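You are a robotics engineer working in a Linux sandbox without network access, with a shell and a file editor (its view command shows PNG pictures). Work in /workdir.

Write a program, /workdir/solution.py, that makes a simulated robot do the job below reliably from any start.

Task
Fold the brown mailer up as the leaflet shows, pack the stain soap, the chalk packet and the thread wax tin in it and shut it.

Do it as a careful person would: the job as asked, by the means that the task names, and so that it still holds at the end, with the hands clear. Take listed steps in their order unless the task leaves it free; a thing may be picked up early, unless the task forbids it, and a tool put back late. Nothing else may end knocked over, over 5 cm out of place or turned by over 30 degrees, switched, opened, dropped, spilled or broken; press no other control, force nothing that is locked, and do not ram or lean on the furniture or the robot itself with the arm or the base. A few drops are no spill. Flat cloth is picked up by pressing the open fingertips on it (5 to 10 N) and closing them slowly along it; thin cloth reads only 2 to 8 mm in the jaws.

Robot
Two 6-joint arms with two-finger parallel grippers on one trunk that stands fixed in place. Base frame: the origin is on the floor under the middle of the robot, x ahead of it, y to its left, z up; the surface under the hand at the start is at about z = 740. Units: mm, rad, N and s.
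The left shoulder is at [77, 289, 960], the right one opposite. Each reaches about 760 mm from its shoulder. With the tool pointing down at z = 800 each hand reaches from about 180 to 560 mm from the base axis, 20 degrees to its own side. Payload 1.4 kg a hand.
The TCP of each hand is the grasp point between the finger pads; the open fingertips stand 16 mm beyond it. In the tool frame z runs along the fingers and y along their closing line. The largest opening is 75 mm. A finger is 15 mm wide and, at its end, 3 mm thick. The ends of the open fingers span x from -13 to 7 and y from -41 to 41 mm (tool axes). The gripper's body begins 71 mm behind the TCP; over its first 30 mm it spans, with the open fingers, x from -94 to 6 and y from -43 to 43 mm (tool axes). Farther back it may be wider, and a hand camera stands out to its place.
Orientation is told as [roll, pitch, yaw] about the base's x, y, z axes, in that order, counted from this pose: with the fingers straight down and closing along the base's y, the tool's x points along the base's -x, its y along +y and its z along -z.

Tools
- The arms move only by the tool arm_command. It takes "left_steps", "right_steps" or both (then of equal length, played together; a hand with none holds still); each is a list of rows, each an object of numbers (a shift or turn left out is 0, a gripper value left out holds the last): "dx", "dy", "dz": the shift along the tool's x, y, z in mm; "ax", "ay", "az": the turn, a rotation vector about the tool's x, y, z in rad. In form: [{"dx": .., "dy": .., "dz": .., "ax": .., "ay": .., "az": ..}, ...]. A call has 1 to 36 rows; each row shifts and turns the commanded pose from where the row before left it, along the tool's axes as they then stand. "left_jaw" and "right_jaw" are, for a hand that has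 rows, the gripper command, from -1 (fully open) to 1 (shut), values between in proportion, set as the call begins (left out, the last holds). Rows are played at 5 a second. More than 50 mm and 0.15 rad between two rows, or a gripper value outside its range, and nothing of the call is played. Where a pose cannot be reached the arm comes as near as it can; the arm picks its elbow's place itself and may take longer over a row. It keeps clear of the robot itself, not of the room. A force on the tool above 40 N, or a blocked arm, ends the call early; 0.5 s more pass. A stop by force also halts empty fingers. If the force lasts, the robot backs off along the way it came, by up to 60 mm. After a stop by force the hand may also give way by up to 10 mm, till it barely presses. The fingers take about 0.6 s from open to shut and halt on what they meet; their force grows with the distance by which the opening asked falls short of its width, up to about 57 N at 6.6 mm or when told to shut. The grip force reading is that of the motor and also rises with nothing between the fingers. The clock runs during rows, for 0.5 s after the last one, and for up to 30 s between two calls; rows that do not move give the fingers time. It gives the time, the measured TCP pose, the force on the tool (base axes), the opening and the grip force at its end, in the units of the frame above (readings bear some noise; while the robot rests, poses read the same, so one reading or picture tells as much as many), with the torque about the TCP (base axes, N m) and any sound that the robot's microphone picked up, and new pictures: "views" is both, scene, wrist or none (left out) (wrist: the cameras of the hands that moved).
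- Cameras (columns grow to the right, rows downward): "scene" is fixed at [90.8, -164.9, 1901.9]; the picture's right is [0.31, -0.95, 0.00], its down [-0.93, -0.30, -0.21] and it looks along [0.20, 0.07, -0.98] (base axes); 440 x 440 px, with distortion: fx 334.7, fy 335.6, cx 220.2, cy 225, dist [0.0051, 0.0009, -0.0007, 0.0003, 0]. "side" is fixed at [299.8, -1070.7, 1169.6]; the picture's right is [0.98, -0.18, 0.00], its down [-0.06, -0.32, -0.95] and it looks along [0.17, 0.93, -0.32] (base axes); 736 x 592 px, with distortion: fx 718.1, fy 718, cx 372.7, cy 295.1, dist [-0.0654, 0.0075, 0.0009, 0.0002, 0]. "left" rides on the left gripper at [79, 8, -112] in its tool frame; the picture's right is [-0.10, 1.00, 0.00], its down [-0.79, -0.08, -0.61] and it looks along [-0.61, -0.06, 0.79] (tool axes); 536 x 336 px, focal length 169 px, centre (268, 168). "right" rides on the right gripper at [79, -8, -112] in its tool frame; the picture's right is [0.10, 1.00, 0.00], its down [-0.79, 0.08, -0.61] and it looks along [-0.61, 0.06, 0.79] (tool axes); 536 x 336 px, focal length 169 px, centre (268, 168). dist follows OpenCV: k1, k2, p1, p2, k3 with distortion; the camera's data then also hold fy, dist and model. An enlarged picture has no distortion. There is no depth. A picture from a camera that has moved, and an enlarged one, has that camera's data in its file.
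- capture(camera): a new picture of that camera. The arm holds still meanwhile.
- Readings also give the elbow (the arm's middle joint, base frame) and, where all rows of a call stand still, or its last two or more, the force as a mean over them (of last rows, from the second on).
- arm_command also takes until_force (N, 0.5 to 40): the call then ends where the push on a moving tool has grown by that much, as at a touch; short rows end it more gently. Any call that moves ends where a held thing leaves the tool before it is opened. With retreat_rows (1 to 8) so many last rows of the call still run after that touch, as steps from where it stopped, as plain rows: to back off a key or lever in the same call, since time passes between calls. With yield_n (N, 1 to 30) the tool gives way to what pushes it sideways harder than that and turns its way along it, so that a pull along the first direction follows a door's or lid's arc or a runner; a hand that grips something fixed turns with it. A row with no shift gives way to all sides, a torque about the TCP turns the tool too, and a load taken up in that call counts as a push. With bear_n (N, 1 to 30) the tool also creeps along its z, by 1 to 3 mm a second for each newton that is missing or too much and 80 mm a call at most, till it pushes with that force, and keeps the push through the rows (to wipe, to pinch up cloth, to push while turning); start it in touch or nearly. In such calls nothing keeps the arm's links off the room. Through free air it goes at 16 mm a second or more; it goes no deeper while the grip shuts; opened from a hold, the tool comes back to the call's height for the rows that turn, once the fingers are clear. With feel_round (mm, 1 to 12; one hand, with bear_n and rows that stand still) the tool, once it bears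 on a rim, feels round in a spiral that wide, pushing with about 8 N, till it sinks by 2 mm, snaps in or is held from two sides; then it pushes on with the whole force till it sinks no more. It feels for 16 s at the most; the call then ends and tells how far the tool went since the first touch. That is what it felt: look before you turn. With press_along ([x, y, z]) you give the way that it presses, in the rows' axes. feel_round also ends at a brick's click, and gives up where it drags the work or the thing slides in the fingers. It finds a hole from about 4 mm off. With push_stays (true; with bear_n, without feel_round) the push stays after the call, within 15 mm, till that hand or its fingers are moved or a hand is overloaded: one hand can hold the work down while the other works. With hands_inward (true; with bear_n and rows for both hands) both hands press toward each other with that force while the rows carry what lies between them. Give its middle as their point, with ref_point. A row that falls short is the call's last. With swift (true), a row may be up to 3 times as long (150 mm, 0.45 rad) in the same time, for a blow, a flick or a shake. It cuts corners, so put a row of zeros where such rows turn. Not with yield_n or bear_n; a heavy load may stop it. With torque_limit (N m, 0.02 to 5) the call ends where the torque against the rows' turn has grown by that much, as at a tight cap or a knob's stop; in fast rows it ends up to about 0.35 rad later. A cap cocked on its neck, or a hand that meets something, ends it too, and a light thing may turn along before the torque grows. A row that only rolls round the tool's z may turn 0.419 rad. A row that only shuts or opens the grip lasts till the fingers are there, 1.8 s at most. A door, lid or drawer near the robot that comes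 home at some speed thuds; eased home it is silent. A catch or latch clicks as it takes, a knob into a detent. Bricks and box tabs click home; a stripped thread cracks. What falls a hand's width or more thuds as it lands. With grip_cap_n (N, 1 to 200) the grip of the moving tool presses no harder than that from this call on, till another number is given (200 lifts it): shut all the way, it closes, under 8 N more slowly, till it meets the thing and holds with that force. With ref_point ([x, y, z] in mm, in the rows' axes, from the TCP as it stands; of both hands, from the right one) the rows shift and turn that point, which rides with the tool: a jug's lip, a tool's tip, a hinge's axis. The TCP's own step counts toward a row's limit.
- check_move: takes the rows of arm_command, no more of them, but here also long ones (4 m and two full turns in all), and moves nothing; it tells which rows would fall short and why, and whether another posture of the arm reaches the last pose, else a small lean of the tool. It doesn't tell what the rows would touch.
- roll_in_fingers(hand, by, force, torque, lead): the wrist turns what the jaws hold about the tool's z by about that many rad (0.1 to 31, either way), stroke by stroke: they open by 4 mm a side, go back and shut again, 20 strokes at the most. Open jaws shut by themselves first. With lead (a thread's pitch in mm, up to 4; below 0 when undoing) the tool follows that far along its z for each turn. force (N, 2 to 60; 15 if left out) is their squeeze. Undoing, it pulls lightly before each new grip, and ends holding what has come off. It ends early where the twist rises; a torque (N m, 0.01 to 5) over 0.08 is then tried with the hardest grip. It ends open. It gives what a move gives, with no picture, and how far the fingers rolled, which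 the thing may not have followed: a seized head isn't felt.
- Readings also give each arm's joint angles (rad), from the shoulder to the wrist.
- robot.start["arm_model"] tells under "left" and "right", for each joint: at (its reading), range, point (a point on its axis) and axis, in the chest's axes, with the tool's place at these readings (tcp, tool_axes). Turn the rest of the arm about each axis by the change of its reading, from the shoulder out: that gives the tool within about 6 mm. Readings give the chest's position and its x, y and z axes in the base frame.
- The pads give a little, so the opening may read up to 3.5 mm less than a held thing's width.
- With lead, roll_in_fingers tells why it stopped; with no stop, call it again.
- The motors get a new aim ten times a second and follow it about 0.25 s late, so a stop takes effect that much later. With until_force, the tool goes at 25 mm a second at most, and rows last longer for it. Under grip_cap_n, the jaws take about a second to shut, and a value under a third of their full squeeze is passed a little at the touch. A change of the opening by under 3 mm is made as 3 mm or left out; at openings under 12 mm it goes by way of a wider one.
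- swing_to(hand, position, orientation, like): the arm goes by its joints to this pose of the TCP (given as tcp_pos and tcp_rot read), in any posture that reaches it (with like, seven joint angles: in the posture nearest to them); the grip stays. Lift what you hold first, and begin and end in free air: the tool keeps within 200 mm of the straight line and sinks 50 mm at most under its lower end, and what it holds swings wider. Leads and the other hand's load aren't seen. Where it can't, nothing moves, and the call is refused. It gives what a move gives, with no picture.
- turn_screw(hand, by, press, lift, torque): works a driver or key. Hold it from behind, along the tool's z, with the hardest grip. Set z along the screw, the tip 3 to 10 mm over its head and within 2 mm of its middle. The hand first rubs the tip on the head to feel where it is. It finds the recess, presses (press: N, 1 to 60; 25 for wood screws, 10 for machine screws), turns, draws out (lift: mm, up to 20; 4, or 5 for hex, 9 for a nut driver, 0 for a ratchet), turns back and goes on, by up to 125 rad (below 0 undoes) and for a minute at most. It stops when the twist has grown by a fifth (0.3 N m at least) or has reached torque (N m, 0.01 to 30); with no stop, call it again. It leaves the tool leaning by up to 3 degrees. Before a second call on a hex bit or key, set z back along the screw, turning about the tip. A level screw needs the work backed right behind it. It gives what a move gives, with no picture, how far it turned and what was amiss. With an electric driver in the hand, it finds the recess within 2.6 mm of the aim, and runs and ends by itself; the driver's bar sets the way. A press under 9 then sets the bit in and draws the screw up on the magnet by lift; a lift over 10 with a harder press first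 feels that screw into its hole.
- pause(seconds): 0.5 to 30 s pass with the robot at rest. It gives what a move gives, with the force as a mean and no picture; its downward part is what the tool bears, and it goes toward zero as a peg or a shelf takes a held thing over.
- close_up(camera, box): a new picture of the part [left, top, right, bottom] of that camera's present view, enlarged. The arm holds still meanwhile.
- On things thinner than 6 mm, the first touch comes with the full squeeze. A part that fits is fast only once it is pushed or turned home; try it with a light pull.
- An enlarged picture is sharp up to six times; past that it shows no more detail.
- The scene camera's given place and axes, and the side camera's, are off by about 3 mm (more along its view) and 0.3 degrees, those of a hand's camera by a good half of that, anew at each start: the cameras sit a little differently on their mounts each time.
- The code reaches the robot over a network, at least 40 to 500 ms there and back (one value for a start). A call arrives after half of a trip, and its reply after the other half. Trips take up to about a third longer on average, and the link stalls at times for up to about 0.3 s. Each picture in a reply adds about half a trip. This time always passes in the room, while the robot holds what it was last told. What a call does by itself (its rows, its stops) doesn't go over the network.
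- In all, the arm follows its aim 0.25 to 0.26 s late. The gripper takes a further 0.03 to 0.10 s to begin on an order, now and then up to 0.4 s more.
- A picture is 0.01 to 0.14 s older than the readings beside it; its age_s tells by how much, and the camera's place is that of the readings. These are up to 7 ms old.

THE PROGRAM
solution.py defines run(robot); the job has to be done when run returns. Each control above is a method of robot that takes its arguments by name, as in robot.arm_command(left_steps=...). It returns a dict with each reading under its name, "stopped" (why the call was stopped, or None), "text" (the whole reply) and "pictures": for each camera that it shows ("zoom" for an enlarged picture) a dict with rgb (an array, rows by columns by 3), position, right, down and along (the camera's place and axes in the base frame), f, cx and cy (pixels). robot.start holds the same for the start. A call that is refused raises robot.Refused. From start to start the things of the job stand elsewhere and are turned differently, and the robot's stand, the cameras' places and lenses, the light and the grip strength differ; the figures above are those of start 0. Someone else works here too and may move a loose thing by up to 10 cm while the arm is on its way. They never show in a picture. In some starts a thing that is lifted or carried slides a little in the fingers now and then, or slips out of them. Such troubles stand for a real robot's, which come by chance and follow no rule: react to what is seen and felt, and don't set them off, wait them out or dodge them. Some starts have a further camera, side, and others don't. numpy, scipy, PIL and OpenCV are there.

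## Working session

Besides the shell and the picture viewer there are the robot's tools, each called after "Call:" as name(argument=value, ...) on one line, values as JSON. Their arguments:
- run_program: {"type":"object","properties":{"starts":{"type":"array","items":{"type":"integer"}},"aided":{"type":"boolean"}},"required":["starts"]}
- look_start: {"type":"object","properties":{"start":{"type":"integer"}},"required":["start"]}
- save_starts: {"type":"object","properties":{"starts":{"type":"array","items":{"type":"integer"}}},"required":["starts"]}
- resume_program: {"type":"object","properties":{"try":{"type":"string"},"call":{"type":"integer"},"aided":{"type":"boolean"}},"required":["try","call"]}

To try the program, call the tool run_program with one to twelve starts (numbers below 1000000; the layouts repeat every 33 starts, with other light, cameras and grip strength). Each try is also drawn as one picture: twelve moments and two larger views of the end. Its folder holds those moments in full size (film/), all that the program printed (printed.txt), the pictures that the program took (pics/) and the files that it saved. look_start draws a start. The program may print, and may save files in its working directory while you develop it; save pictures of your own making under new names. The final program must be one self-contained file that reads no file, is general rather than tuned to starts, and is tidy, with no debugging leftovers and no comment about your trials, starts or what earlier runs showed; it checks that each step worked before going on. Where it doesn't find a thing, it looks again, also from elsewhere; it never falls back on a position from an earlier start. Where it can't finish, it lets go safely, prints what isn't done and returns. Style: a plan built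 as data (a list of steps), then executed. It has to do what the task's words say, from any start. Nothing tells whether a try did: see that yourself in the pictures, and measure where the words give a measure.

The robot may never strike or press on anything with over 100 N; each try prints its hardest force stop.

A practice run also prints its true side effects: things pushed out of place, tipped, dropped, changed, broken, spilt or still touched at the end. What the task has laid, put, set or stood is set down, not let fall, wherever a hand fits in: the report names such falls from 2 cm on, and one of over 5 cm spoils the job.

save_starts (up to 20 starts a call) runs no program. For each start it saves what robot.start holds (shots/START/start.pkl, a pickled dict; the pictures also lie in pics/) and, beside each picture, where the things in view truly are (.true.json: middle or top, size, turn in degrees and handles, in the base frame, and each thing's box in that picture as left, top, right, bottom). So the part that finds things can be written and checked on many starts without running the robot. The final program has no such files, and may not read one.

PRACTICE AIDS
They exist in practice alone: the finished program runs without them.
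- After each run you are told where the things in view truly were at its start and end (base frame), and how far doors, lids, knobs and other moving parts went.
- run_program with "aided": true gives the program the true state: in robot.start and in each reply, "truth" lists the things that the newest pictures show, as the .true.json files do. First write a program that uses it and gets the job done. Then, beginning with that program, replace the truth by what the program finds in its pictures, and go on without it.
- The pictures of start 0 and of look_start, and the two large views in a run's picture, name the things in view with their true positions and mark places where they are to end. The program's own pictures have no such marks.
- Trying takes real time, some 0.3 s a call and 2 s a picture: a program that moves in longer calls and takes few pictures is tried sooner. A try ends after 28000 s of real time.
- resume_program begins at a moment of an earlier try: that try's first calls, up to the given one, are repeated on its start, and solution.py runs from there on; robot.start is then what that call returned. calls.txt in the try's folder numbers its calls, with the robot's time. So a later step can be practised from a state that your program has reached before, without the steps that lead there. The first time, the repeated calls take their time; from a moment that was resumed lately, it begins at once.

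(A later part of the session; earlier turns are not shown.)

```bash
cd /workdir && cat src/32_shape.py src/35_find.py src/40_arm.py
```

```text
class Witness:
    """Judges how well a shape of the mailer explains one picture: by card and cloth, and by the panels' edges.

    The edges of a panel that is seen edge-on fall on one line, so they count for less.
    """

    FLAT = np.zeros((500, 520), np.int8) - 1
    for number, panel in enumerate(PANELS.values()):
        cv2.fillPoly(FLAT, [np.round(np.array(panel[3]) + (260, 160)).astype(np.int32)], number)
    OWNER = np.concatenate([np.full(len(points[::2]), i) for i, (points, _) in enumerate(RIMS.values())])
    POINTS, NORMALS = (np.concatenate([rim[k][::2] for rim in RIMS.values()]) for k in (0, 1))

    def __init__(self, view, box, slack=3):
        self.view = view
        pixel = view.pose.inverse()(box.p + 50 * Z)[2] / view.focal[0]
        cloth = is_cloth(view.smooth)
        table = cv2.morphologyEx(cloth.astype(np.uint8), cv2.MORPH_OPEN, np.ones((5, 5)))
        if table.any():
            cv2.fillConvexPoly(table, cv2.convexHull(cv2.findNonZero(table)), 1)
        self.region = (table * is_card(view.smooth) - 1.0 * cloth).astype(np.float32) * pixel ** 2
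        light = np.log(cv2.GaussianBlur(view.smooth[..., 0], (0, 0), 0.5 / pixel) + 30)
        dx, dy = (cv2.Sobel(light, cv2.CV_32F, *order, scale=1 / 8 / pixel) for order in ((1, 0), (0, 1)))
        self.edges = []
        for angle in np.arange(12) * np.pi / 12:
            across, lengthwise = (np.abs(dx * np.cos(a) + dy * np.sin(a)) for a in (angle, angle + np.pi / 2))
            strength = np.clip((across - 0.5 * lengthwise) / 0.06, 0, 1).astype(np.float32)
            wide = cv2.dilate(strength, np.ones((int(slack / pixel) // 2 * 2 + 1,) * 2))
            self.edges.append(cv2.GaussianBlur(wide, (0, 0), slack / pixel / 2))
        self.edges = np.array(self.edges)

    def score(self, poses):
        view = self.view
        p, r = np.array([pose.p for pose in poses.values()]), np.array([pose.r for pose in poses.values()])
        points = np.einsum("nij,nj->ni", r[self.OWNER], self.POINTS + CARD / 2 * Z) + p[self.OWNER]
        tangents = np.einsum("nij,nj->ni", r[self.OWNER], np.cross(self.NORMALS, Z))
        eye = (view.pose.p - p)[:, None] @ r
        rays = (points - view.pose.p) @ r
        t = (CARD / 2 - eye[..., 2]) / (rays[..., 2] + 1e-9)
        cells = np.clip(eye[..., :2] + t[..., None] * rays[..., :2] + (260, 160), 0, (519, 499)).astype(int)
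        hidden = ((self.FLAT[cells[..., 1], cells[..., 0]] == np.arange(len(p))[:, None]) & (t > 0) & (t < 0.994)).any(0)
        uv = view.project(points)
        seen = view.inside(uv) & ~hidden
        du, dv = (view.project(points + tangents) - uv)[seen].T
        across = np.round(np.arctan2(du, -dv) * 12 / np.pi).astype(int) % 12
        edges = self.edges[across, *np.round(uv[seen]).astype(int).T[::-1]]
        own = rays[self.OWNER, np.arange(len(points))][seen]
        weights = np.minimum(1, 0.25 + 4 * np.abs(own[:, 2]) / np.linalg.norm(own, axis=1))
        return (edges - 0.45) @ weights + self.region[silhouette(view, poses) > 0].sum() / 150


def merit(witnesses, box, angles, expected):
    """How well a pose and a shape explain the pictures; of equally good shapes, the one nearest to the expected wins."""
    poses = panel_poses(box, angles)
    return sum(w.score(poses) for w in witnesses) - sum(min(abs(angles[n] - expected[n]), 40) for n in PANELS) / 12


def possible(angles, name):
    """Whether a crease can stand at its angle: only what is lifted off the table can bend backwards."""
    parent = PANELS[name][0]
    lifted = name in ("lid", "tuck") or "ear" in name and angles[parent] > 45
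    return (-36 if lifted else -3) <= angles[name] <= 120 and angles["floor"] <= max(angles["back"], 0) + 3


def fit_creases(witnesses, box, angles, expected, loose):
    """The angles of the loose creases that best explain the pictures."""
    turns = [{"floor": 1, "back": 1}] * ("floor" in loose) + [{name: 1} for name in loose]
    turns += [{PANELS[name][0]: 1, name: -1} for name in loose if PANELS[name][0] in loose]
    for steps in (np.arange(-120, 121, 5), np.arange(-15, 16, 2.5), np.arange(-3, 4)):
        for turning in turns:
            trials = [{**angles, **{n: angles[n] + step * sign for n, sign in turning.items()}} for step in steps]
            angles = max((t for t in trials if all(possible(t, n) for n in turning)),
                         key=lambda t: merit(witnesses, box, t, expected), default=angles)
    return angles


def fit_shape(views, boxes, expected, loose):
    """The mailer's pose and shape, from the best of several first guesses at its pose. The overhead view comes first."""
    witnesses, fits = [Witness(view, boxes[0]) for view in views], []
    for box in boxes:
        angles = expected
        for _ in range(3):
            angles, before = fit_creases(witnesses, box, angles, expected, loose), box
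            box = fit_mailer(views[0], before, angles, loose)
            if apart(box, before) < 2:
                break
        fits.append((box, angles))
    return max(fits, key=lambda fit: merit(witnesses, *fit, expected))


def item_from_outline(item, hull, eye):
    """The pose of a thing whose picture, laid on the plane of its top, has this outline; and the error in size."""
    yaw = cv2.minAreaRect(hull.astype(np.float32))[2]
    spread = (eye[2] - TABLE) / (eye[2] - TABLE - item.height)
    fits = []
    for yaw in (yaw, yaw + 90):
        middle, error = np.zeros(2), 0
        for axis, size in zip(turn(Z, yaw)[:2, :2].T, (item.length, item.width)):
            low, high, foot = (hull @ axis).min(), (hull @ axis).max(), eye[:2] @ axis
            if foot < low:
                place, low = high - size / 2, foot + (low - foot) * spread
            elif foot > high:
                place, high = low + size / 2, foot + (high - foot) * spread
            else:
                place = (low + high) / 2
            middle, error = middle + place * axis, error + (high - low - size) ** 2
        fits.append((on_table(*middle, yaw), np.sqrt(error)))
    return min(fits, key=lambda fit: fit[1])


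def find_item(view, item, low, high, tolerance=16):
    """The pose of a thing that lies flat between two corners, or None."""
    plan = TableMap(view, TABLE + item.height, 1.0, low, high)
    red, blue = chroma(plan.rgb)
    mask = (red > item.red[0]) & (red < item.red[1]) & (blue > item.blue[0]) & (blue < item.blue[1]) & plan.seen
    mask = cv2.morphologyEx(mask.astype(np.uint8), cv2.MORPH_OPEN, np.ones((5, 5), np.uint8))
    mask = cv2.morphologyEx(mask, cv2.MORPH_CLOSE, np.ones((11, 11), np.uint8))
    white = (np.abs(red) < 0.1) & (np.abs(blue) < 0.12) & (plan.rgb[..., 1] > 140)
    found = [(None, tolerance)]
    for contour in cv2.findContours(mask, cv2.RETR_EXTERNAL, cv2.CHAIN_APPROX_SIMPLE)[0]:
        hull = cv2.convexHull(contour)
        ring = np.zeros_like(mask)
        if cv2.contourArea(hull) > 900 and white[cv2.polylines(ring, [hull], True, 1, 14) > mask].mean() < 0.35:
            found.append(item_from_outline(item, hull[:, 0, ::-1] + plan.low, view.pose.p))
    return min(found, key=lambda fit: fit[1])[0]


class Table:
    """The cloth's extent as far as it is seen, and how far each place is from the robot's column and from what stands at the back."""

    SIZE = (705, 1200)

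    def __init__(self, view, blank):
        self.plan = plan = TableMap(view, TABLE, 5.0, (-100, -800), (1100, 800))
        cloth = is_cloth(plan.rgb) & plan.seen
        xs, ys = plan.points[cloth.sum(1) > 25, 0, 0], plan.points[0, cloth.sum(0) > 25, 1]
        if not (len(xs) and len(ys)):
            raise Failed("the table is not in the picture")
        self.low, self.high = vec(xs[0], ys[0]), vec(xs[-1], ys[-1])
        card = cv2.dilate(view.sample(view.project(plan.points), silhouette(view, panel_poses(blank, {}))), np.ones((7, 7))) > 0
        behind = (plan.points[..., 0] > self.low[0] + 330) & (self.inset(plan.points) > 10)
        taken = cv2.morphologyEx((plan.seen & behind & ~cloth & ~card).astype(np.uint8), cv2.MORPH_OPEN, np.ones((4, 4)))
        _, labels, stats, _ = cv2.connectedComponentsWithStats(taken)
        taken = (taken > 0) & (stats[labels, cv2.CC_STAT_AREA] * plan.cell ** 2 > 6000)
        taken |= np.linalg.norm(plan.points[..., :2], axis=-1) < 100
        self.distances = cv2.distanceTransform((~taken).astype(np.uint8), cv2.DIST_L2, 5) * plan.cell

    def search(self, view, item):
        """Look for a thing wherever the table may reach and the camera sees it steeply enough."""
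        foot, reach = view.pose.p[:2], 1.2 * (view.pose.p[2] - TABLE)
        low, high = np.minimum(self.low, self.high - self.SIZE), np.maximum(self.high, self.low + self.SIZE)
        return find_item(view, item, np.maximum(low, foot - reach), np.minimum(high, foot + reach))

    def inset(self, points):
        """How far points lie inside the table's edges."""
        return np.minimum(points[..., :2] - self.low, self.high - points[..., :2]).min(-1)

    def room(self, points):
        cells = np.clip(np.round(self.plan.cells(points)), 0, np.array(self.distances.shape[::-1]) - 1).astype(int)
        return self.distances[cells[..., 1], cells[..., 0]]


# ---------------------------------------------------------------- the arms

TIP = Pose((0, 0, 16))
DOWN = np.diag([-1.0, 1.0, -1.0])
JOINTS = [0, 1, 3, 4, 5, 6]
# a hand's camera, palm and wrist as balls, each with the upper front corner of the space round the robot's beam that it must not enter
BULK = [((79, 0, -128), 2, (190, 440, 885)), ((-44, 0, -105), 50, (190, 440, 950)), ((-44, 0, -212), 53, (190, 440, 885))]


def berth(tip):
    """How many mm a hand at this pose stays off the robot's beam."""
    return min(np.linalg.norm(np.maximum(np.abs(tip(part)) - corner, 0)) - radius for part, radius, corner in BULK)


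class Arm:
    """One arm's kinematics, its calibration and what it was last told.

    Poses are those of the point between the fingertips.
    """

    PLAY = np.radians([0.23, 0.07, 0.03, 0.05, 0.09, 0.07])
    SAG = np.radians([0, 0.04, 0.05, 0.6, 1.05, 0])
    STIFFNESS = vec(80, 80, 80, 10, 10, 10)
    # joint zeros, base shift, base tilt, camera shift, camera turn, extra sag
    SPREAD = np.r_[0.02, 0.02, 0.02, 0.04, 0.04, 0.04, 12, 8, 5, 0.01, 0.025, [1.7] * 3, [0.004] * 3, 0.001, 0.005]

    def __init__(self, name, start):
        self.name = name
        model = start["arm_model"][name]
        self.zero = np.array(model["at"])[JOINTS]
        self.low, self.high = np.array(model["range"])[JOINTS].T
        chest = Pose(start["chest position"], np.array(start["chest axes"]).T)
        self.points = chest(np.array(model["point"])[JOINTS])
        self.axes = np.array([unit(chest.r @ a) for a in np.array(model["axis"])[JOINTS]])
        u, _, v = np.linalg.svd(np.array(model["tool_axes"]).T)
        self.home = chest * Pose(model["tcp"], u @ v) * TIP
        self.errors = np.zeros(len(self.SPREAD))
        self.sightings = []
        self.read(start)
        self.mount = self.nominal(self.q).inverse() * View(start["pictures"][name]).pose
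        self.stand()

    def stand(self):
        """Take the arm as it stands for what it is told."""
        self.aim, self.sent = self.q.copy(), self.q.copy()
        self.way, self.trim, self.push = np.zeros((3, 6))
        self.goal = self.pose()

    def read(self, reply):
        self.q = np.array(reply[self.name + "_joint angles"])[JOINTS]
        self.width = reply[self.name + "_grip_width"]
        self.force = np.array(reply[self.name + "_wrist_force"])

    def chain(self, q):
        """The tip's pose, and the joints' points and axes."""
        p, r, points, axes = np.zeros(3), np.eye(3), [], []
        for point, axis, angle in zip(self.points, self.axes, q - self.zero):
            o, a = p + r @ point, r @ axis
            step = rot(a * angle)
            p, r = o + step @ (p - o), step @ r
            points.append(o)
            axes.append(a)
        return Pose(p, r) * self.home, np.array(points), np.array(axes)

    def nominal(self, q):
        return self.chain(q)[0]

    def weight(self, q):
        """The torque of the arm's own weight on each joint."""
        tip, points, axes = self.chain(q)
        masses = np.array([(points[1] + points[2]) / 2, (points[2] + points[3]) / 2, points[4], tip((-40, 0, -126))])
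        carried = np.array([[0, 0, 0, 0], [1.2, 1, 0.7, 0.8], [0, 1, 0.7, 0.8], [0, 0, 0.7, 0.8],
                            [0, 0, 0, 0.8], [0, 0, 0, 0.8]])
        levers = carried @ masses - carried.sum(1)[:, None] * points
        return -0.00981 * (levers[:, 1] * axes[:, 0] - levers[:, 0] * axes[:, 1])

    def true(self, q, play=0, errors=None, weight=None):
        """Where the tip really is at these readings."""
        e = self.errors if errors is None else errors
        weight = self.weight(q) if weight is None else weight
        sag = (self.SAG + vec(0, e[17], 0, e[18], 0, 0)) * weight
        tip = self.nominal(q + e[:6] + sag - self.PLAY * play)
        tilt = rot(vec(e[9], e[10], 0))
        return Pose(self.points[0] + e[6:9] + tilt @ (tip.p - self.points[0]), tilt @ tip.r)

    def play(self):
        return np.clip((self.sent - self.q) / vec(0.004, 0.01, 0.01, 0.01, 0.01, 0.01), -1, 1)

    def strain(self):
        """The torque that each joint surely puts on the world, beyond its friction."""
        lag, drag = self.sent - self.q, self.drag(self.q)
        return self.STIFFNESS * (lag - np.clip(lag, -drag, drag))

    def pose(self):
        return self.true(self.q, self.play(), weight=self.weight(self.q) - self.strain())

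    def torques(self, q, push):
        return self.jacobian(q).T @ push / 1000

    def bearable(self, q, push):
        """As much of a push as leaves no joint so far behind its command that the arm counts as blocked."""
        return push / max(1, (np.abs(self.torques(q, push)) / self.STIFFNESS + self.drag(q)).max() / 0.155)

    def lens(self, errors=None):
        e = self.errors if errors is None else errors
        return self.mount.nudged(e[11:17])

    def jacobian(self, q):
        tip, points, axes = self.chain(q)
        return np.vstack([np.cross(axes, tip.p - points).T, axes.T])

    def solve(self, pose, q, push=np.zeros(6), free=np.ones(6)):
        """The readings near q that bring the tip nearest to a pose by the free joints, and the pose that they give."""
        weights = np.repeat((1, 30), 3)
        for _ in range(25):
            tip = self.true(q, weight=self.weight(q) - self.torques(q, push))
            step = np.linalg.lstsq(weights[:, None] * self.jacobian(q) * free, weights * tip.twist_to(pose), rcond=None)[0]
            if np.abs(step).max() < 1e-4:
                break
            q = q + step * min(1, 0.4 / np.abs(step).max())
        return q, tip

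    def reach(self, pose, q, push=np.zeros(6)):
        """As `solve`, within the joints' ranges; for their sake the hand may be turned a little off the pose."""
        low, high, free = np.maximum(self.low + 0.09, (-9, -9, 0.35, -9, -9, -9)), self.high - 0.09, np.ones(6)
        for _ in range(3):
            q, tip = self.solve(pose, q, push, free)
            inside = (low <= q + 1e-6) & (q - 1e-6 <= high)
            if inside.all() and np.linalg.norm(tip.twist_to(pose) / np.repeat((3, 0.2), 3)) < 1:
                return q, tip
            q, free = np.clip(q, low, high), free * inside
        raise Failed(f"the {self.name} hand cannot reach {pose.p.round()}")

    def slack(self, pose):
        """How many degrees the joints stay off their limits at this pose, or how many mm the hand stays off the robot's beam."""
        q, tip = self.solve(pose, self.zero)
        if np.linalg.norm(tip.p - pose.p) > 0.5:
            return -1
        return min(berth(self.nominal(q)), np.degrees(min((q - self.low).min(), (self.high - q).min(), q[2] - 0.25)))

    def drag(self, q):
        """By how much each joint trails its command for friction."""
        return np.radians([0.25, np.clip(0.175 * self.weight(q)[1] - 0.3, 0.5, 2), 0.9, 0.8, 0.85, 0.85])

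    def command(self):
        """The joint command that brings the arm to rest at its aim."""
        spring = self.torques(self.aim, self.push) / self.STIFFNESS
        return np.clip(self.aim + self.drag(self.aim) * self.way + self.trim + spring, self.low + 0.04, self.high - 0.04)

    def learn(self, lens, information):
        """Refit the calibration with one more measured pose of the hand's camera."""
        spread = 0.3 * np.linalg.inv(information) + np.diag(np.repeat((0.5, 0.0015), 3) ** 2)
        self.sightings.append((self.q, self.play(), self.weight(self.q), lens,
                               np.linalg.cholesky(np.linalg.inv(spread)).T))

        def misses(scaled):
            e = scaled * self.SPREAD
            return np.concatenate([scaled] + [w @ (self.true(q, play, e, weight) * self.lens(e)).twist_to(seen)
                                              for q, play, weight, seen, w in self.sightings])

        fit = least_squares(misses, self.errors / self.SPREAD, loss="soft_l1", f_scale=2, max_nfev=12)
        self.errors = fit.x * self.SPREAD
        self.goal = self.true(self.aim)


def between(start, waypoints, step, angle):
    """Poses from start through the waypoints, at most step mm and angle rad apart."""
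    poses = []
    for goal in waypoints:
        twist = start.twist_to(goal)
        n = max(1, int(np.ceil(max(np.linalg.norm(twist[:3]) / step, np.linalg.norm(twist[3:]) / angle) - 1e-6)))
        poses += [start.nudged(twist * (i + 1) / n) for i in range(n)]
        start = goal
    return poses


class Waypoint(namedtuple("Waypoint", "pose wrench")):
    """A pose of the fingertips, and the force and torque (N mm) that they are to put on the world there."""

    def __new__(cls, pose, force=(0, 0, 0), torque=(0, 0, 0)):
        return super().__new__(cls, pose, np.r_[force, torque].astype(float))

    def shifted(self, by):
        return Waypoint(self.pose.shifted(by))


class Body:
    """Moves the two arms and takes pictures."""

    def __init__(self, robot):
        self.robot = robot
        self.arms = {h: Arm(h, robot.start) for h in HANDS}
        self.lenses = {camera: View(robot.start["pictures"][camera]) for camera in CAMERAS}
        self.overhead = self.lenses["scene"].pose
        self.clicks = 0

    def call(self, control, **arguments):
        reply = getattr(self.robot, control)(**arguments)
        self.clicks += str(reply.get("heard")).count("click")
        return reply

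    def play(self, commands, jaws=None, rest=0, **options):
        """Send joint commands, one list for each hand that moves, as rows."""
        n = max(len(c) for c in commands.values()) + rest
        commands = {h: c + c[-1:] * (n - len(c)) for h, c in commands.items()}
        tracks = {h: [self.arms[h].nominal(q) * TIP.inverse() for q in [self.arms[h].sent] + c] for h, c in commands.items()}
        rows, sources, passed = {h: [] for h in commands}, [], {h: [self.arms[h].sent] for h in commands}
        for i in range(n):
            parts = max(len(between(t[i], [t[i + 1]], 48, 0.145)) for t in tracks.values())
            sources += [i] * parts
            for h, t in tracks.items():
                poses = [t[i].nudged(t[i].twist_to(t[i + 1]) * k / parts) for k in range(parts + 1)]
                passed[h] += list(np.linspace(passed[h][-1], commands[h][i], parts + 1)[1:])
                for a, b in zip(poses, poses[1:]):
                    step = a.inverse() * b
                    rows[h].append(dict(zip(("dx", "dy", "dz", "ax", "ay", "az"),
                                            np.r_[step.p, rotvec(step.r)].tolist())))
        grips = {h + "_jaw": float(np.clip(1 - opening / 37.5, -1, 1)) for h, opening in (jaws or {}).items()}
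        for i in range(0, len(sources), 36):
            reply = self.call("arm_command", **{h + "_steps": r[i:i + 36] for h, r in rows.items()}, **grips, **options)
            for arm in self.arms.values():
                arm.read(reply)
            let_go = re.search(r"row (\d+).*held thing left", reply["stopped"] or "")
            short = re.search(r"(left|right) hand out of reach.*?row (\d+).*?short by ([1-9][\d.]*)", reply["text"])
            if let_go:
                told, done = {h: [arm.sent] for h, arm in self.arms.items()}, sources[min(i + int(let_go[1]), len(sources)) - 1]
                for arm in self.arms.values():
                    arm.sent = arm.q.copy()
                return self.play({**told, **{h: c[done:] for h, c in commands.items()}}, jaws, 1, **options)
            if reply["stopped"]:
                for arm in self.arms.values():
                    arm.stand()
                raise Failed(f"an arm was {reply['stopped'].split(';')[0]}")
            if short:
                row = i + int(short[2])
                for h in commands:
                    length = np.linalg.norm([rows[h][row - 1][axis] for axis in ("dx", "dy", "dz")])
                    missing = min(1, float(short[3]) / (length + 0.1)) * (h == short[1])
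                    self.arms[h].stand()
                    self.arms[h].sent = passed[h][row] + missing * (passed[h][row - 1] - passed[h][row])
                raise Failed(f"the {short[1]} hand has come to the end of its reach")
        for h, c in commands.items():
            self.arms[h].sent = c[-1]

    def drive(self, plans, **options):
        """Play each hand's list of (joint angles, pose, wrench)."""
        commands = {h: [] for h in plans}
        for h, plan in plans.items():
            arm = self.arms[h]
            for q, arm.goal, arm.push in plan:
                arm.way = np.clip(arm.way + (q - arm.aim) / 0.004, -1, 1)
                arm.trim = arm.trim * np.exp(-np.abs(q - arm.aim).max() / 0.9)
                arm.aim = q
                commands[h].append(arm.command())
        self.play(commands, **options)

    def travel(self, ways, **options):
        """Take each hand by its joints through poses in free air."""
        plans = {}
        for h, waypoints in ways.items():
            arm, plans[h] = self.arms[h], []
            q = arm.aim
            for goal, _ in waypoints:
                end, goal = arm.reach(goal, arm.zero)
                n = int(np.abs(end - q).max() / 0.1) + 1
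                plans[h] += [(q + (end - q) * t, goal, np.zeros(6)) for t in np.arange(1, n + 1) / n]
                q = end
        self.drive(plans, **options)

    def move(self, ways, step=25, **options):
        """Take each hand straight from waypoint to waypoint."""
        plans = {}
        for h, waypoints in ways.items():
            arm, plans[h] = self.arms[h], []
            q, pose, push = arm.aim, arm.goal, arm.push
            for goal, force in waypoints:
                twist = pose.twist_to(goal)
                n = int(np.ceil(max(np.linalg.norm(twist[:3]) / step, np.linalg.norm(twist[3:]) / 0.1,
                                    np.linalg.norm((force - push)[:3]) / 3, 1e-3)))
                for t in np.arange(1, n + 1) / n:
                    wrench = arm.bearable(q, push + (force - push) * t)
                    q, tip = arm.reach(pose.nudged(twist * t), q, wrench)
                    plans[h].append((q, tip, wrench))
                pose, push = goal, force
        self.drive(plans, **options)

    def follow(self, hand, waypoints, step=10, gain=0.7, most=3, **options):
        """Take a hand through its waypoints, making up at each for what it missed, with at most so many newtons."""
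        arm = self.arms[hand]
        for waypoint in waypoints:
            self.move({hand: [waypoint]}, step, **options)
            lag = np.linalg.solve(arm.jacobian(arm.q), arm.pose().twist_to(arm.goal))
            limit = most * vec(0.5, 0.5, 0.4, 0.25, 0.2, 0.06) / arm.STIFFNESS + arm.drag(arm.aim)
            arm.trim = np.clip(arm.trim + gain * lag, -limit, limit)

    def anchor(self, hand):
        """Tell a hand in free air its pose outright. Rows only add to a command, which a stop or an unreached row alters."""
        arm = self.arms[hand]
        tcp = arm.nominal(arm.sent) * TIP.inverse()
        arm.read(self.call("swing_to", hand=hand, position=tcp.p.tolist(), like=np.insert(arm.sent, 2, 0).tolist(),
                           orientation=np.array(roll_pitch_yaw(tcp.r @ DOWN)).tolist()))

    def grip(self, hand, opening, rest=3, **options):
        self.play({hand: [self.arms[hand].sent]}, {hand: opening}, rest, **options)

    def camera(self, name):
        return self.overhead if name == "scene" else self.arms[name].pose() * self.arms[name].lens()

    def view(self, camera, points=None):
        """A new picture: the whole of it, or an enlarged part that holds these points."""
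        if points is None:
            reply, name = self.call("capture", camera=camera), camera
        else:
            whole = self.lenses[camera]
            uv, size = whole.project(points, self.camera(camera)), vec(*whole.rgb.shape[1::-1])
            low, high = np.clip(uv.min(0), 0, size), np.clip(uv.max(0), 0, size)
            half = np.maximum((high - low) / 2, size / 12)
            middle = np.clip((low + high) / 2, half, size - half)
            box = np.r_[middle - half, middle + half].astype(int).tolist()
            reply, name = self.call("close_up", camera=camera, box=box), "zoom"
        return View(reply["pictures"][name], self.camera(camera))
```

```bash
cd /workdir && cat src/50_job.py
```

```text
# ---------------------------------------------------------------- ways to hold the hands

def facing(yaw, lean=0, towards=0):
    """A tool orientation: fingers down and turned by yaw, then leant so that the tips lead towards an azimuth."""
    return turn(turn(Z, towards) @ -Y, lean) @ turn(Z, yaw) @ DOWN


def pointing(lean_x, lean_y, camera):
    """A tool orientation whose tips lead by these angles along x and y, with the hand's camera towards a direction."""
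    z = unit((np.tan(np.radians(lean_x)), np.tan(np.radians(lean_y)), -1))
    y = unit(np.cross(z, camera))
    return np.c_[np.cross(y, z), y, z]


def side(hand):
    """The sign of the mailer's x on a hand's side, once the mailer faces the robot."""
    return 1 if hand == "right" else -1


def other(hand):
    return HANDS[hand == "left"]


def leaning(hand, outward, backward, camera=-90):
    """`pointing` as the right hand would, with the camera towards an azimuth; the left hand's is the mirror image."""
    return pointing(side(hand) * outward, backward, turn(Z, camera) @ X * (side(hand), 1, 1))


def from_shoulder(hand, points):
    return np.asarray(points)[..., :2] - (60, -300 * side(hand))


def natural(hand, point):
    """The most upright pose in which a hand easily reaches a point."""
    out = from_shoulder(hand, point)
    return Pose(point, facing(azimuth(out), max(0, (np.linalg.norm(out) - 385) / 6.3), azimuth(out)))


def along(value, table):
    """Interpolates the row of a table whose first column has this value."""
    table = np.array(table, float)
    return [np.interp(value, table[:, 0], column) for column in table.T[1:]]


# ---------------------------------------------------------------- where the mailer goes

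MIDDLE = vec(0, 55, 0)


def _press_spots():
    polygons = [np.array(p[3], np.float32) for p in PANELS.values()]
    return np.array([(x, y, CARD) for x in range(-225, 226, 15) for y in range(-112, 300, 15)
                     if max(cv2.pointPolygonTest(g, (x, y), True) for g in polygons) > 8
                     and np.linalg.norm(BLANK_RIM[0] - (x, y, CARD), axis=1).min() > 28])


PRESS_SPOTS = _press_spots()


def slide_path(start, goal, turning):
    """Poses of the blank while it turns about its middle and that middle goes straight."""
    a, b = start(MIDDLE), goal(MIDDLE)
    n = int(max(abs(turning) / 4, np.linalg.norm(b - a) / 10)) + 1
    return [on_table(*(a + (b - a) * t)[:2], start.yaw + turning * t) * Pose(-MIDDLE) for t in np.arange(n + 1) / n]


def crowding(table, poses):
    """A cost that grows as the flat blank comes near other things."""
    rims = np.array([pose(BLANK_RIM[0][::4]) for pose in poses])
    return (np.maximum(0, 40 - table.room(rims).min(1)) ** 2).sum()


def raising_place(table):
    """Where the front and back walls are raised: askew, so that each hand reaches one, and clear of the robot's beam."""
    return min((on_table(415, y, -30) for y in range(-20, 81, 10)), key=lambda place: place.p[1] + crowding(table, [place]))


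def working_place(table):
    """Where the mailer stands for the rest of the job: square in front of the robot."""
    return on_table(np.interp(table.low[0], (150, 200, 310, 350), (375, 395, 395, 425)), 0, -90)


def plan_slide(table, start, goal):
    """The blank's best path from start to goal, straight or by way of a place with room to turn."""
    short = wrap(goal.yaw - start.yaw)
    paths = []
    for turning in [short] + [short - 360 * np.sign(short)] * int(abs(short) > 100):
        paths.append(slide_path(start, goal, turning))
        for x, y, share in product(range(0, 81, 40), range(-40, 121, 40), (0, 0.5)):
            via = on_table(max(350, table.low[0] + 110) + x, y, start.yaw + share * turning) * Pose(-MIDDLE)
            paths.append(slide_path(start, via, share * turning) + slide_path(via, goal, (1 - share) * turning)[1:])
    return min(paths, key=lambda path: crowding(table, path) + 30 * len(path))


# ---------------------------------------------------------------- the job

def sight_pose(hand, x, y, z, yaw, lean, towards):
    """A pose given for the left hand; the right hand's is the mirror image."""
    s = -side(hand)
    return Pose((x, s * y, z), facing(s * yaw, lean, s * towards))


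WATCH = (280, 250, 1040, -45, 35, -45)
ASIDE = (180, 520, 970, 30, 5, 30)


class Work:
    """What is known of the scene, and the moves that all steps share. Points are in the mailer's frame."""

    def __init__(self, robot):
        self.body = Body(robot)
        self.arms = self.body.arms
        self.box, self.table = None, None
        self.shape = dict.fromkeys(PANELS, 0)
        self.places, self.laden, self.latched = {}, set(), set()

    def park(self, sight=WATCH, hands=HANDS):
        poses = {h: sight_pose(h, *sight) for h in hands}
        ways = {h: [Waypoint(pose)] for h, pose in poses.items() if np.linalg.norm(self.arms[h].goal.p - pose.p) > 15}
        if ways:
            self.body.travel(ways, jaws=dict.fromkeys(ways, 75))
            for hand in hands:
                self.body.anchor(hand)

    def around(self, margin, flat=()):
        """Points that enclose the mailer, also if some of its creases should be flat."""
        points = [corners(name, pose, 0) for shape in (self.shape, {**self.shape, **dict.fromkeys(flat, 0)})
                  for name, pose in panel_poses(self.box, shape).items()]
        return (np.concatenate(points)[:, None] + cuboid((-margin, -margin, 0), (margin, margin, 0))).reshape(-1, 3)

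    def look(self, *creases):
        """Find the mailer and measure these creases, and those of its walls and lid that may have given way."""
        watched = [name for name in (("lid",) if self.latched else ("floor", "front", "back", "lid")) if self.shape[name]]
        watched += [name for name in PANELS if "ear" in name and PANELS[name][0] in watched]
        locked = [f"{hand} {name}" for hand in self.latched for name in ("top", "inner", "front ear", "back ear")]
        for hand in self.latched:
            self.shape.update(dict.fromkeys((*locked, f"{hand} outer", "front", "back"), 90), floor=0)
        loose = [name for name in PANELS if name in (*creases, *watched) and name not in locked]
        expected = self.box
        for sight, margin in ((WATCH, 45), (WATCH, 100), (ASIDE, 200)):
            self.park(sight)
            self.views = [self.body.view("scene", self.around(margin, creases))]
            found, share = search_mailer(self.views[0], self.box, self.shape, 44, margin + 90)
            if share > 0.2:
                moved, self.box = np.linalg.norm(found.p - self.box.p), found
                if moved < margin:
                    break
        else:
            raise Failed("the mailer is not to be seen")
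        self.box = fit_mailer(self.views[0], self.box, self.shape, loose)
        if loose:
            self.park()
            self.views += [self.body.view(hand, self.around(25, creases)) for hand in HANDS]
            guesses = [self.box, expected] if apart(self.box, expected) > 3 else [self.box]
            self.box, self.shape = fit_shape(self.views, guesses, self.shape, loose)

    def tip(self, point, r, finger=(0, 0, 0), force=(0, 0, 0)):
        """The waypoint that puts a point of the fingers at a point with a force."""
        pose, force = self.box * Pose(point, r) * Pose(-np.asarray(finger)), self.box.r @ force
        return Waypoint(pose, force, np.cross(pose.r @ finger, force))

    def panel(self, name, angles={}):
        return panel_poses(Pose(), {**self.shape, **angles})[name]

    def against(self, name, spot, angles, r, finger=(0, 0, 0), across=0, inward=0):
        """The waypoint that pushes a spot of a panel's outer face, across the panel and towards its crease."""
        pose = self.panel(name, angles)
        point = pose(spot)
        point[2] = max(point[2], 0)
        return self.tip(point, r, finger, pose.r @ (across * Z + inward * np.cross(PANELS[name][2], Z)))

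    def where(self, hand, finger=(0, 0, 0)):
        return self.box.inverse()(self.arms[hand].pose()(finger))

    def hold(self, hand, point, r, force=20):
        """Press a flat panel on the table with shut fingertips, partly along them to spare the wrist."""
        point = vec(*point, CARD)
        self.body.travel({hand: [self.tip(point - 90 * r[:, 2] + 30 * Z, r)]}, jaws={hand: 0})
        self.body.move({hand: [self.tip(point + 20 * Z, r), self.tip(point + 4 * Z, r),
                               self.tip(point, r, force=force * unit(r[:, 2] * (0.4, 0.4, 0) - Z))]}, step=15)

    def pinch(self, hand, panel, **options):
        self.body.grip(hand, 0, **options)
        if not 0.8 < self.arms[hand].width < 6:
            raise Failed(f"the {panel} is not between the fingers")

    def on_front(self, hand, angle, force=0, back=0):
        """The waypoint at which the fingers stand astride the front wall and press it on the table."""
        r = leaning(hand, -24, 90 - angle, 0)
        return self.tip(self.panel("front", {"front": angle})((58 * side(hand), -104, 1.5)) - back * r[:, 2], r, force=-force * Z)

    def pinch_front(self, hand, force):
        """Take the front wall between the fingers, set it upright and press the mailer on the table by it."""
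        gate = self.on_front(hand, 87).shifted(self.box.r @ (120 * side(hand), -15, 110))
        self.body.travel({hand: [gate, self.on_front(hand, 87, back=70)]}, jaws={hand: 44})
        self.body.follow(hand, [self.on_front(hand, 87, back=back) for back in (40, 15, 0)])
        self.pinch(hand, "front wall")
        self.body.move({hand: [self.on_front(hand, 87, force)]})
        self.shape["front"] = 87

    def hold_side(self, hand, y=0):
        """Press the mailer on the table by the top of a side wall, clear of the lid's way."""
        s, r, top = side(hand), leaning(hand, -36, 5), vec(100.5 * side(hand), y, 72)
        self.body.travel({hand: [self.tip((220 * s, y / 2 - 30, 170), r), self.tip(top + (25 * s, 0, 45), r)]}, jaws={hand: 0})
        for _ in range(3):
            self.body.follow(hand, [self.tip(top + height * Z, r) for height in (25, 14, 6)])
            self.body.move({hand: [self.tip(top, r), self.tip(top, r, force=(-2.5 * s, 0, -18))]}, 5, rest=2)
            slip = self.where(hand) - top
            if slip[2] > -9:
                return
            self.withdraw(hand, 30)
            top[0] -= 4 * np.sign(slip[0])
        raise Failed(f"the {hand} hand slips off the side wall")

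    def withdraw(self, hand, by=90, opening=None):
        """Take the load off, open the fingers if told to, and draw back along them; or upwards, if the robot is in the way."""
        arm = self.arms[hand]
        rest, way = Waypoint(arm.goal), -by * arm.goal.r[:, 2]
        if berth(arm.nominal(arm.aim).shifted(way + 12 * Z)) < 15:
            way = by * Z
        if opening:
            self.body.move({hand: [rest]}, step=5)
            self.body.grip(hand, opening, grip_cap_n=200)
        self.body.move({hand: [rest, rest.shifted(12 * Z), rest.shifted(12 * Z + way)]}, rest=2)

    def let_go(self):
        """After a trouble: set down what is carried, take the load off both hands, free the fingers and draw them back."""
        for hand in sorted(HANDS, key=lambda h: np.linalg.norm(self.arms[h].push[:3])):
            arm = self.arms[hand]
            if arm.goal.p[2] < TABLE + 200:
                try:
                    if hand in self.laden:
                        self.laden.discard(hand)
                        self.body.move({hand: [Waypoint(Pose((*arm.goal.p[:2], TABLE + GRASP_HEIGHT), arm.goal.r), -3 * Z)]}, 6, rest=2)
                        arm.goal = arm.pose()
                    self.withdraw(hand, 70, min(75, arm.width + 25) if 0.8 < arm.width else None)
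                except (Failed, self.body.robot.Refused) as trouble:
                    print(f"The {hand} hand does not draw back freely: {trouble}.")

    def catch(self, hand, edge, inward, r, finger):
        """Set a fingertip on the table outside a flat panel's edge and slide it in; whether it met the edge."""
        edge = vec(*edge, 0)
        for gap in (5, 8, 11):
            start = edge - gap * inward
            self.body.move({hand: [self.tip(start + 25 * Z, r, finger), self.tip(start + 8 * Z, r, finger)]}, step=15)
            self.body.move({hand: [self.tip(start, r, finger), self.tip(start, r, finger, -4 * Z)]}, step=3)
            landed = self.where(hand, finger)
            goal = landed + inward * ((edge - landed) @ inward)
            self.body.move({hand: [self.tip(landed, r, finger, 1.5 * inward - 4 * Z),
                                   self.tip(goal, r, finger, 3 * inward - 4 * Z),
                                   self.tip(goal, r, finger, 5 * inward - 4 * Z)]}, step=2, rest=1)
            caught = self.where(hand, finger)
            if (edge - landed) @ inward > -1 and (caught - edge) @ inward < 6 and caught[2] - landed[2] < 2:
                return True
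            self.body.move({hand: [self.tip(caught - 12 * inward + 3 * Z, r, finger)]})
        return False


# ---- getting ready

SIGHTS = [(330, 200, 900, 0, 10, -30), (360, 120, 830, -70, 10, -60), (300, 90, 850, -120, 25, -90),
          (400, 60, 820, 20, 35, 0), (380, 0, 830, -40, 35, -100), (280, 60, 820, 40, 5, 0),
          (380, 180, 810, -20, 25, -120)]
CLOSE_SIGHTS = [(400, 150, 800, -10, 45, -85), (400, 20, 810, 80, 25, -40), (440, 90, 830, -90, 30, -30),
                (360, 60, 800, -25, 45, -35), WATCH]


def survey(work):
    """Find the blank and the table, and correct the overhead camera's pose by the blank."""
    work.park(ASIDE)
    whole = work.body.view("scene")
    rough, share = search_mailer(whole, on_table(450, 0, 0), work.shape, 180, 300)
    if share < 0.5:
        raise Failed("the blank is not in the picture")
    view = work.body.view("scene", rough(cuboid((-270, -150, 0), (270, 330, 0))))
    given = view.pose = work.body.lenses["scene"].pose
    fit_to_blank(view, rough, 12)
    seen = given * view.pose.inverse() * rough
    middle = seen(MIDDLE)
    middle = given.p + (middle - given.p) * (TABLE - given.p[2]) / (middle[2] - given.p[2])
    work.box = on_table(*middle[:2], seen.yaw) * Pose(-MIDDLE)
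    view.pose = given
    fit_to_blank(view, work.box, 5, (4, 0.005))
    whole.pose = work.body.overhead = view.pose
    work.table = Table(whole, work.box)
    found = {item: work.table.search(whole, item) for item in ITEMS}
    work.places = {item: pose for item, pose in found.items() if pose}


def calibrate(work, hand, sights):
    """Learn where a hand truly is from its camera's pictures of the flat blank."""
    arm, before = work.arms[hand], work.box
    known, errors = list(arm.sightings), arm.errors
    for pose in [sight_pose(hand, *sight) for sight in sights]:
        if arm.slack(pose) < 5:
            continue
        work.body.travel({hand: [Waypoint(pose)]}, rest=2)
        view = work.body.view(hand)
        agree, information = fit_to_blank(view, work.box, 25 if len(arm.sightings) < 3 else 12)
        if agree > 50:
            arm.learn(view.pose, information)
    work.look()
    if apart(work.box, before) > 5:
        arm.sightings, arm.errors = known, errors
        raise Failed("the blank moved while it served as the reference")
    if len(arm.sightings) < 3:
        raise Failed(f"the {hand} hand's camera does not see the blank")


def slide_stroke(work, path):
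    """Press on the flat blank with both hands and take it as far along a path as they reach."""
    tracks = np.array([pose(PRESS_SPOTS) for pose in path])
    room = {}
    for h in HANDS:
        out = np.linalg.norm(from_shoulder(h, tracks), axis=-1)
        room[h] = np.minimum.reduce([590 - out, out - 250, tracks[..., 0] - max(work.table.low[0] + 25, 300),
                                     150 - np.linalg.norm(tracks - tracks[0], axis=-1)])
    spans = np.linalg.norm(PRESS_SPOTS[:, None] - PRESS_SPOTS, axis=-1) - 200
    across = tracks[:, :, None, 1] - tracks[:, None, :, 1] - 180
    margin = np.minimum(np.minimum(room["left"][:, :, None], room["right"][:, None]), np.minimum(spans, across))
    margin = np.minimum.accumulate(margin)
    last = int((margin.max((1, 2)) >= 0).sum()) - 1
    if last < 1:
        raise Failed("the blank is out of reach")
    ways = {h: tracks[:last + 1, i] for h, i in zip(HANDS, np.unravel_index(margin[last].argmax(), spans.shape))}

    def at(hand, point, height=0, force=(0, 0, 0)):
        return Waypoint(natural(hand, point).shifted(height * Z), force)

    work.body.travel({h: [at(h, w[0], 60)] for h, w in ways.items()}, jaws=dict.fromkeys(HANDS, 0))
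    work.body.move({h: [at(h, w[0], 10), at(h, w[0], 0, -10 * Z)] for h, w in ways.items()}, step=12)
    work.body.move({h: [at(h, p, 0, 5 * unit(d) - 10 * Z) for p, d in zip(w, np.gradient(w, axis=0))]
                    for h, w in ways.items()}, step=40)
    work.body.move({h: [at(h, w[-1], 0, -8 * Z), at(h, w[-1], 5), at(h, w[-1], 60)] for h, w in ways.items()})
    work.box = path[last]


def slide_blank(work):
    goal = raising_place(work.table)
    for _ in range(12):
        if close_to(work.box, goal, 12, 3.5):
            return
        slide_stroke(work, plan_slide(work.table, work.box, goal))
        work.look()
    raise Failed("the blank does not slide into place")
```

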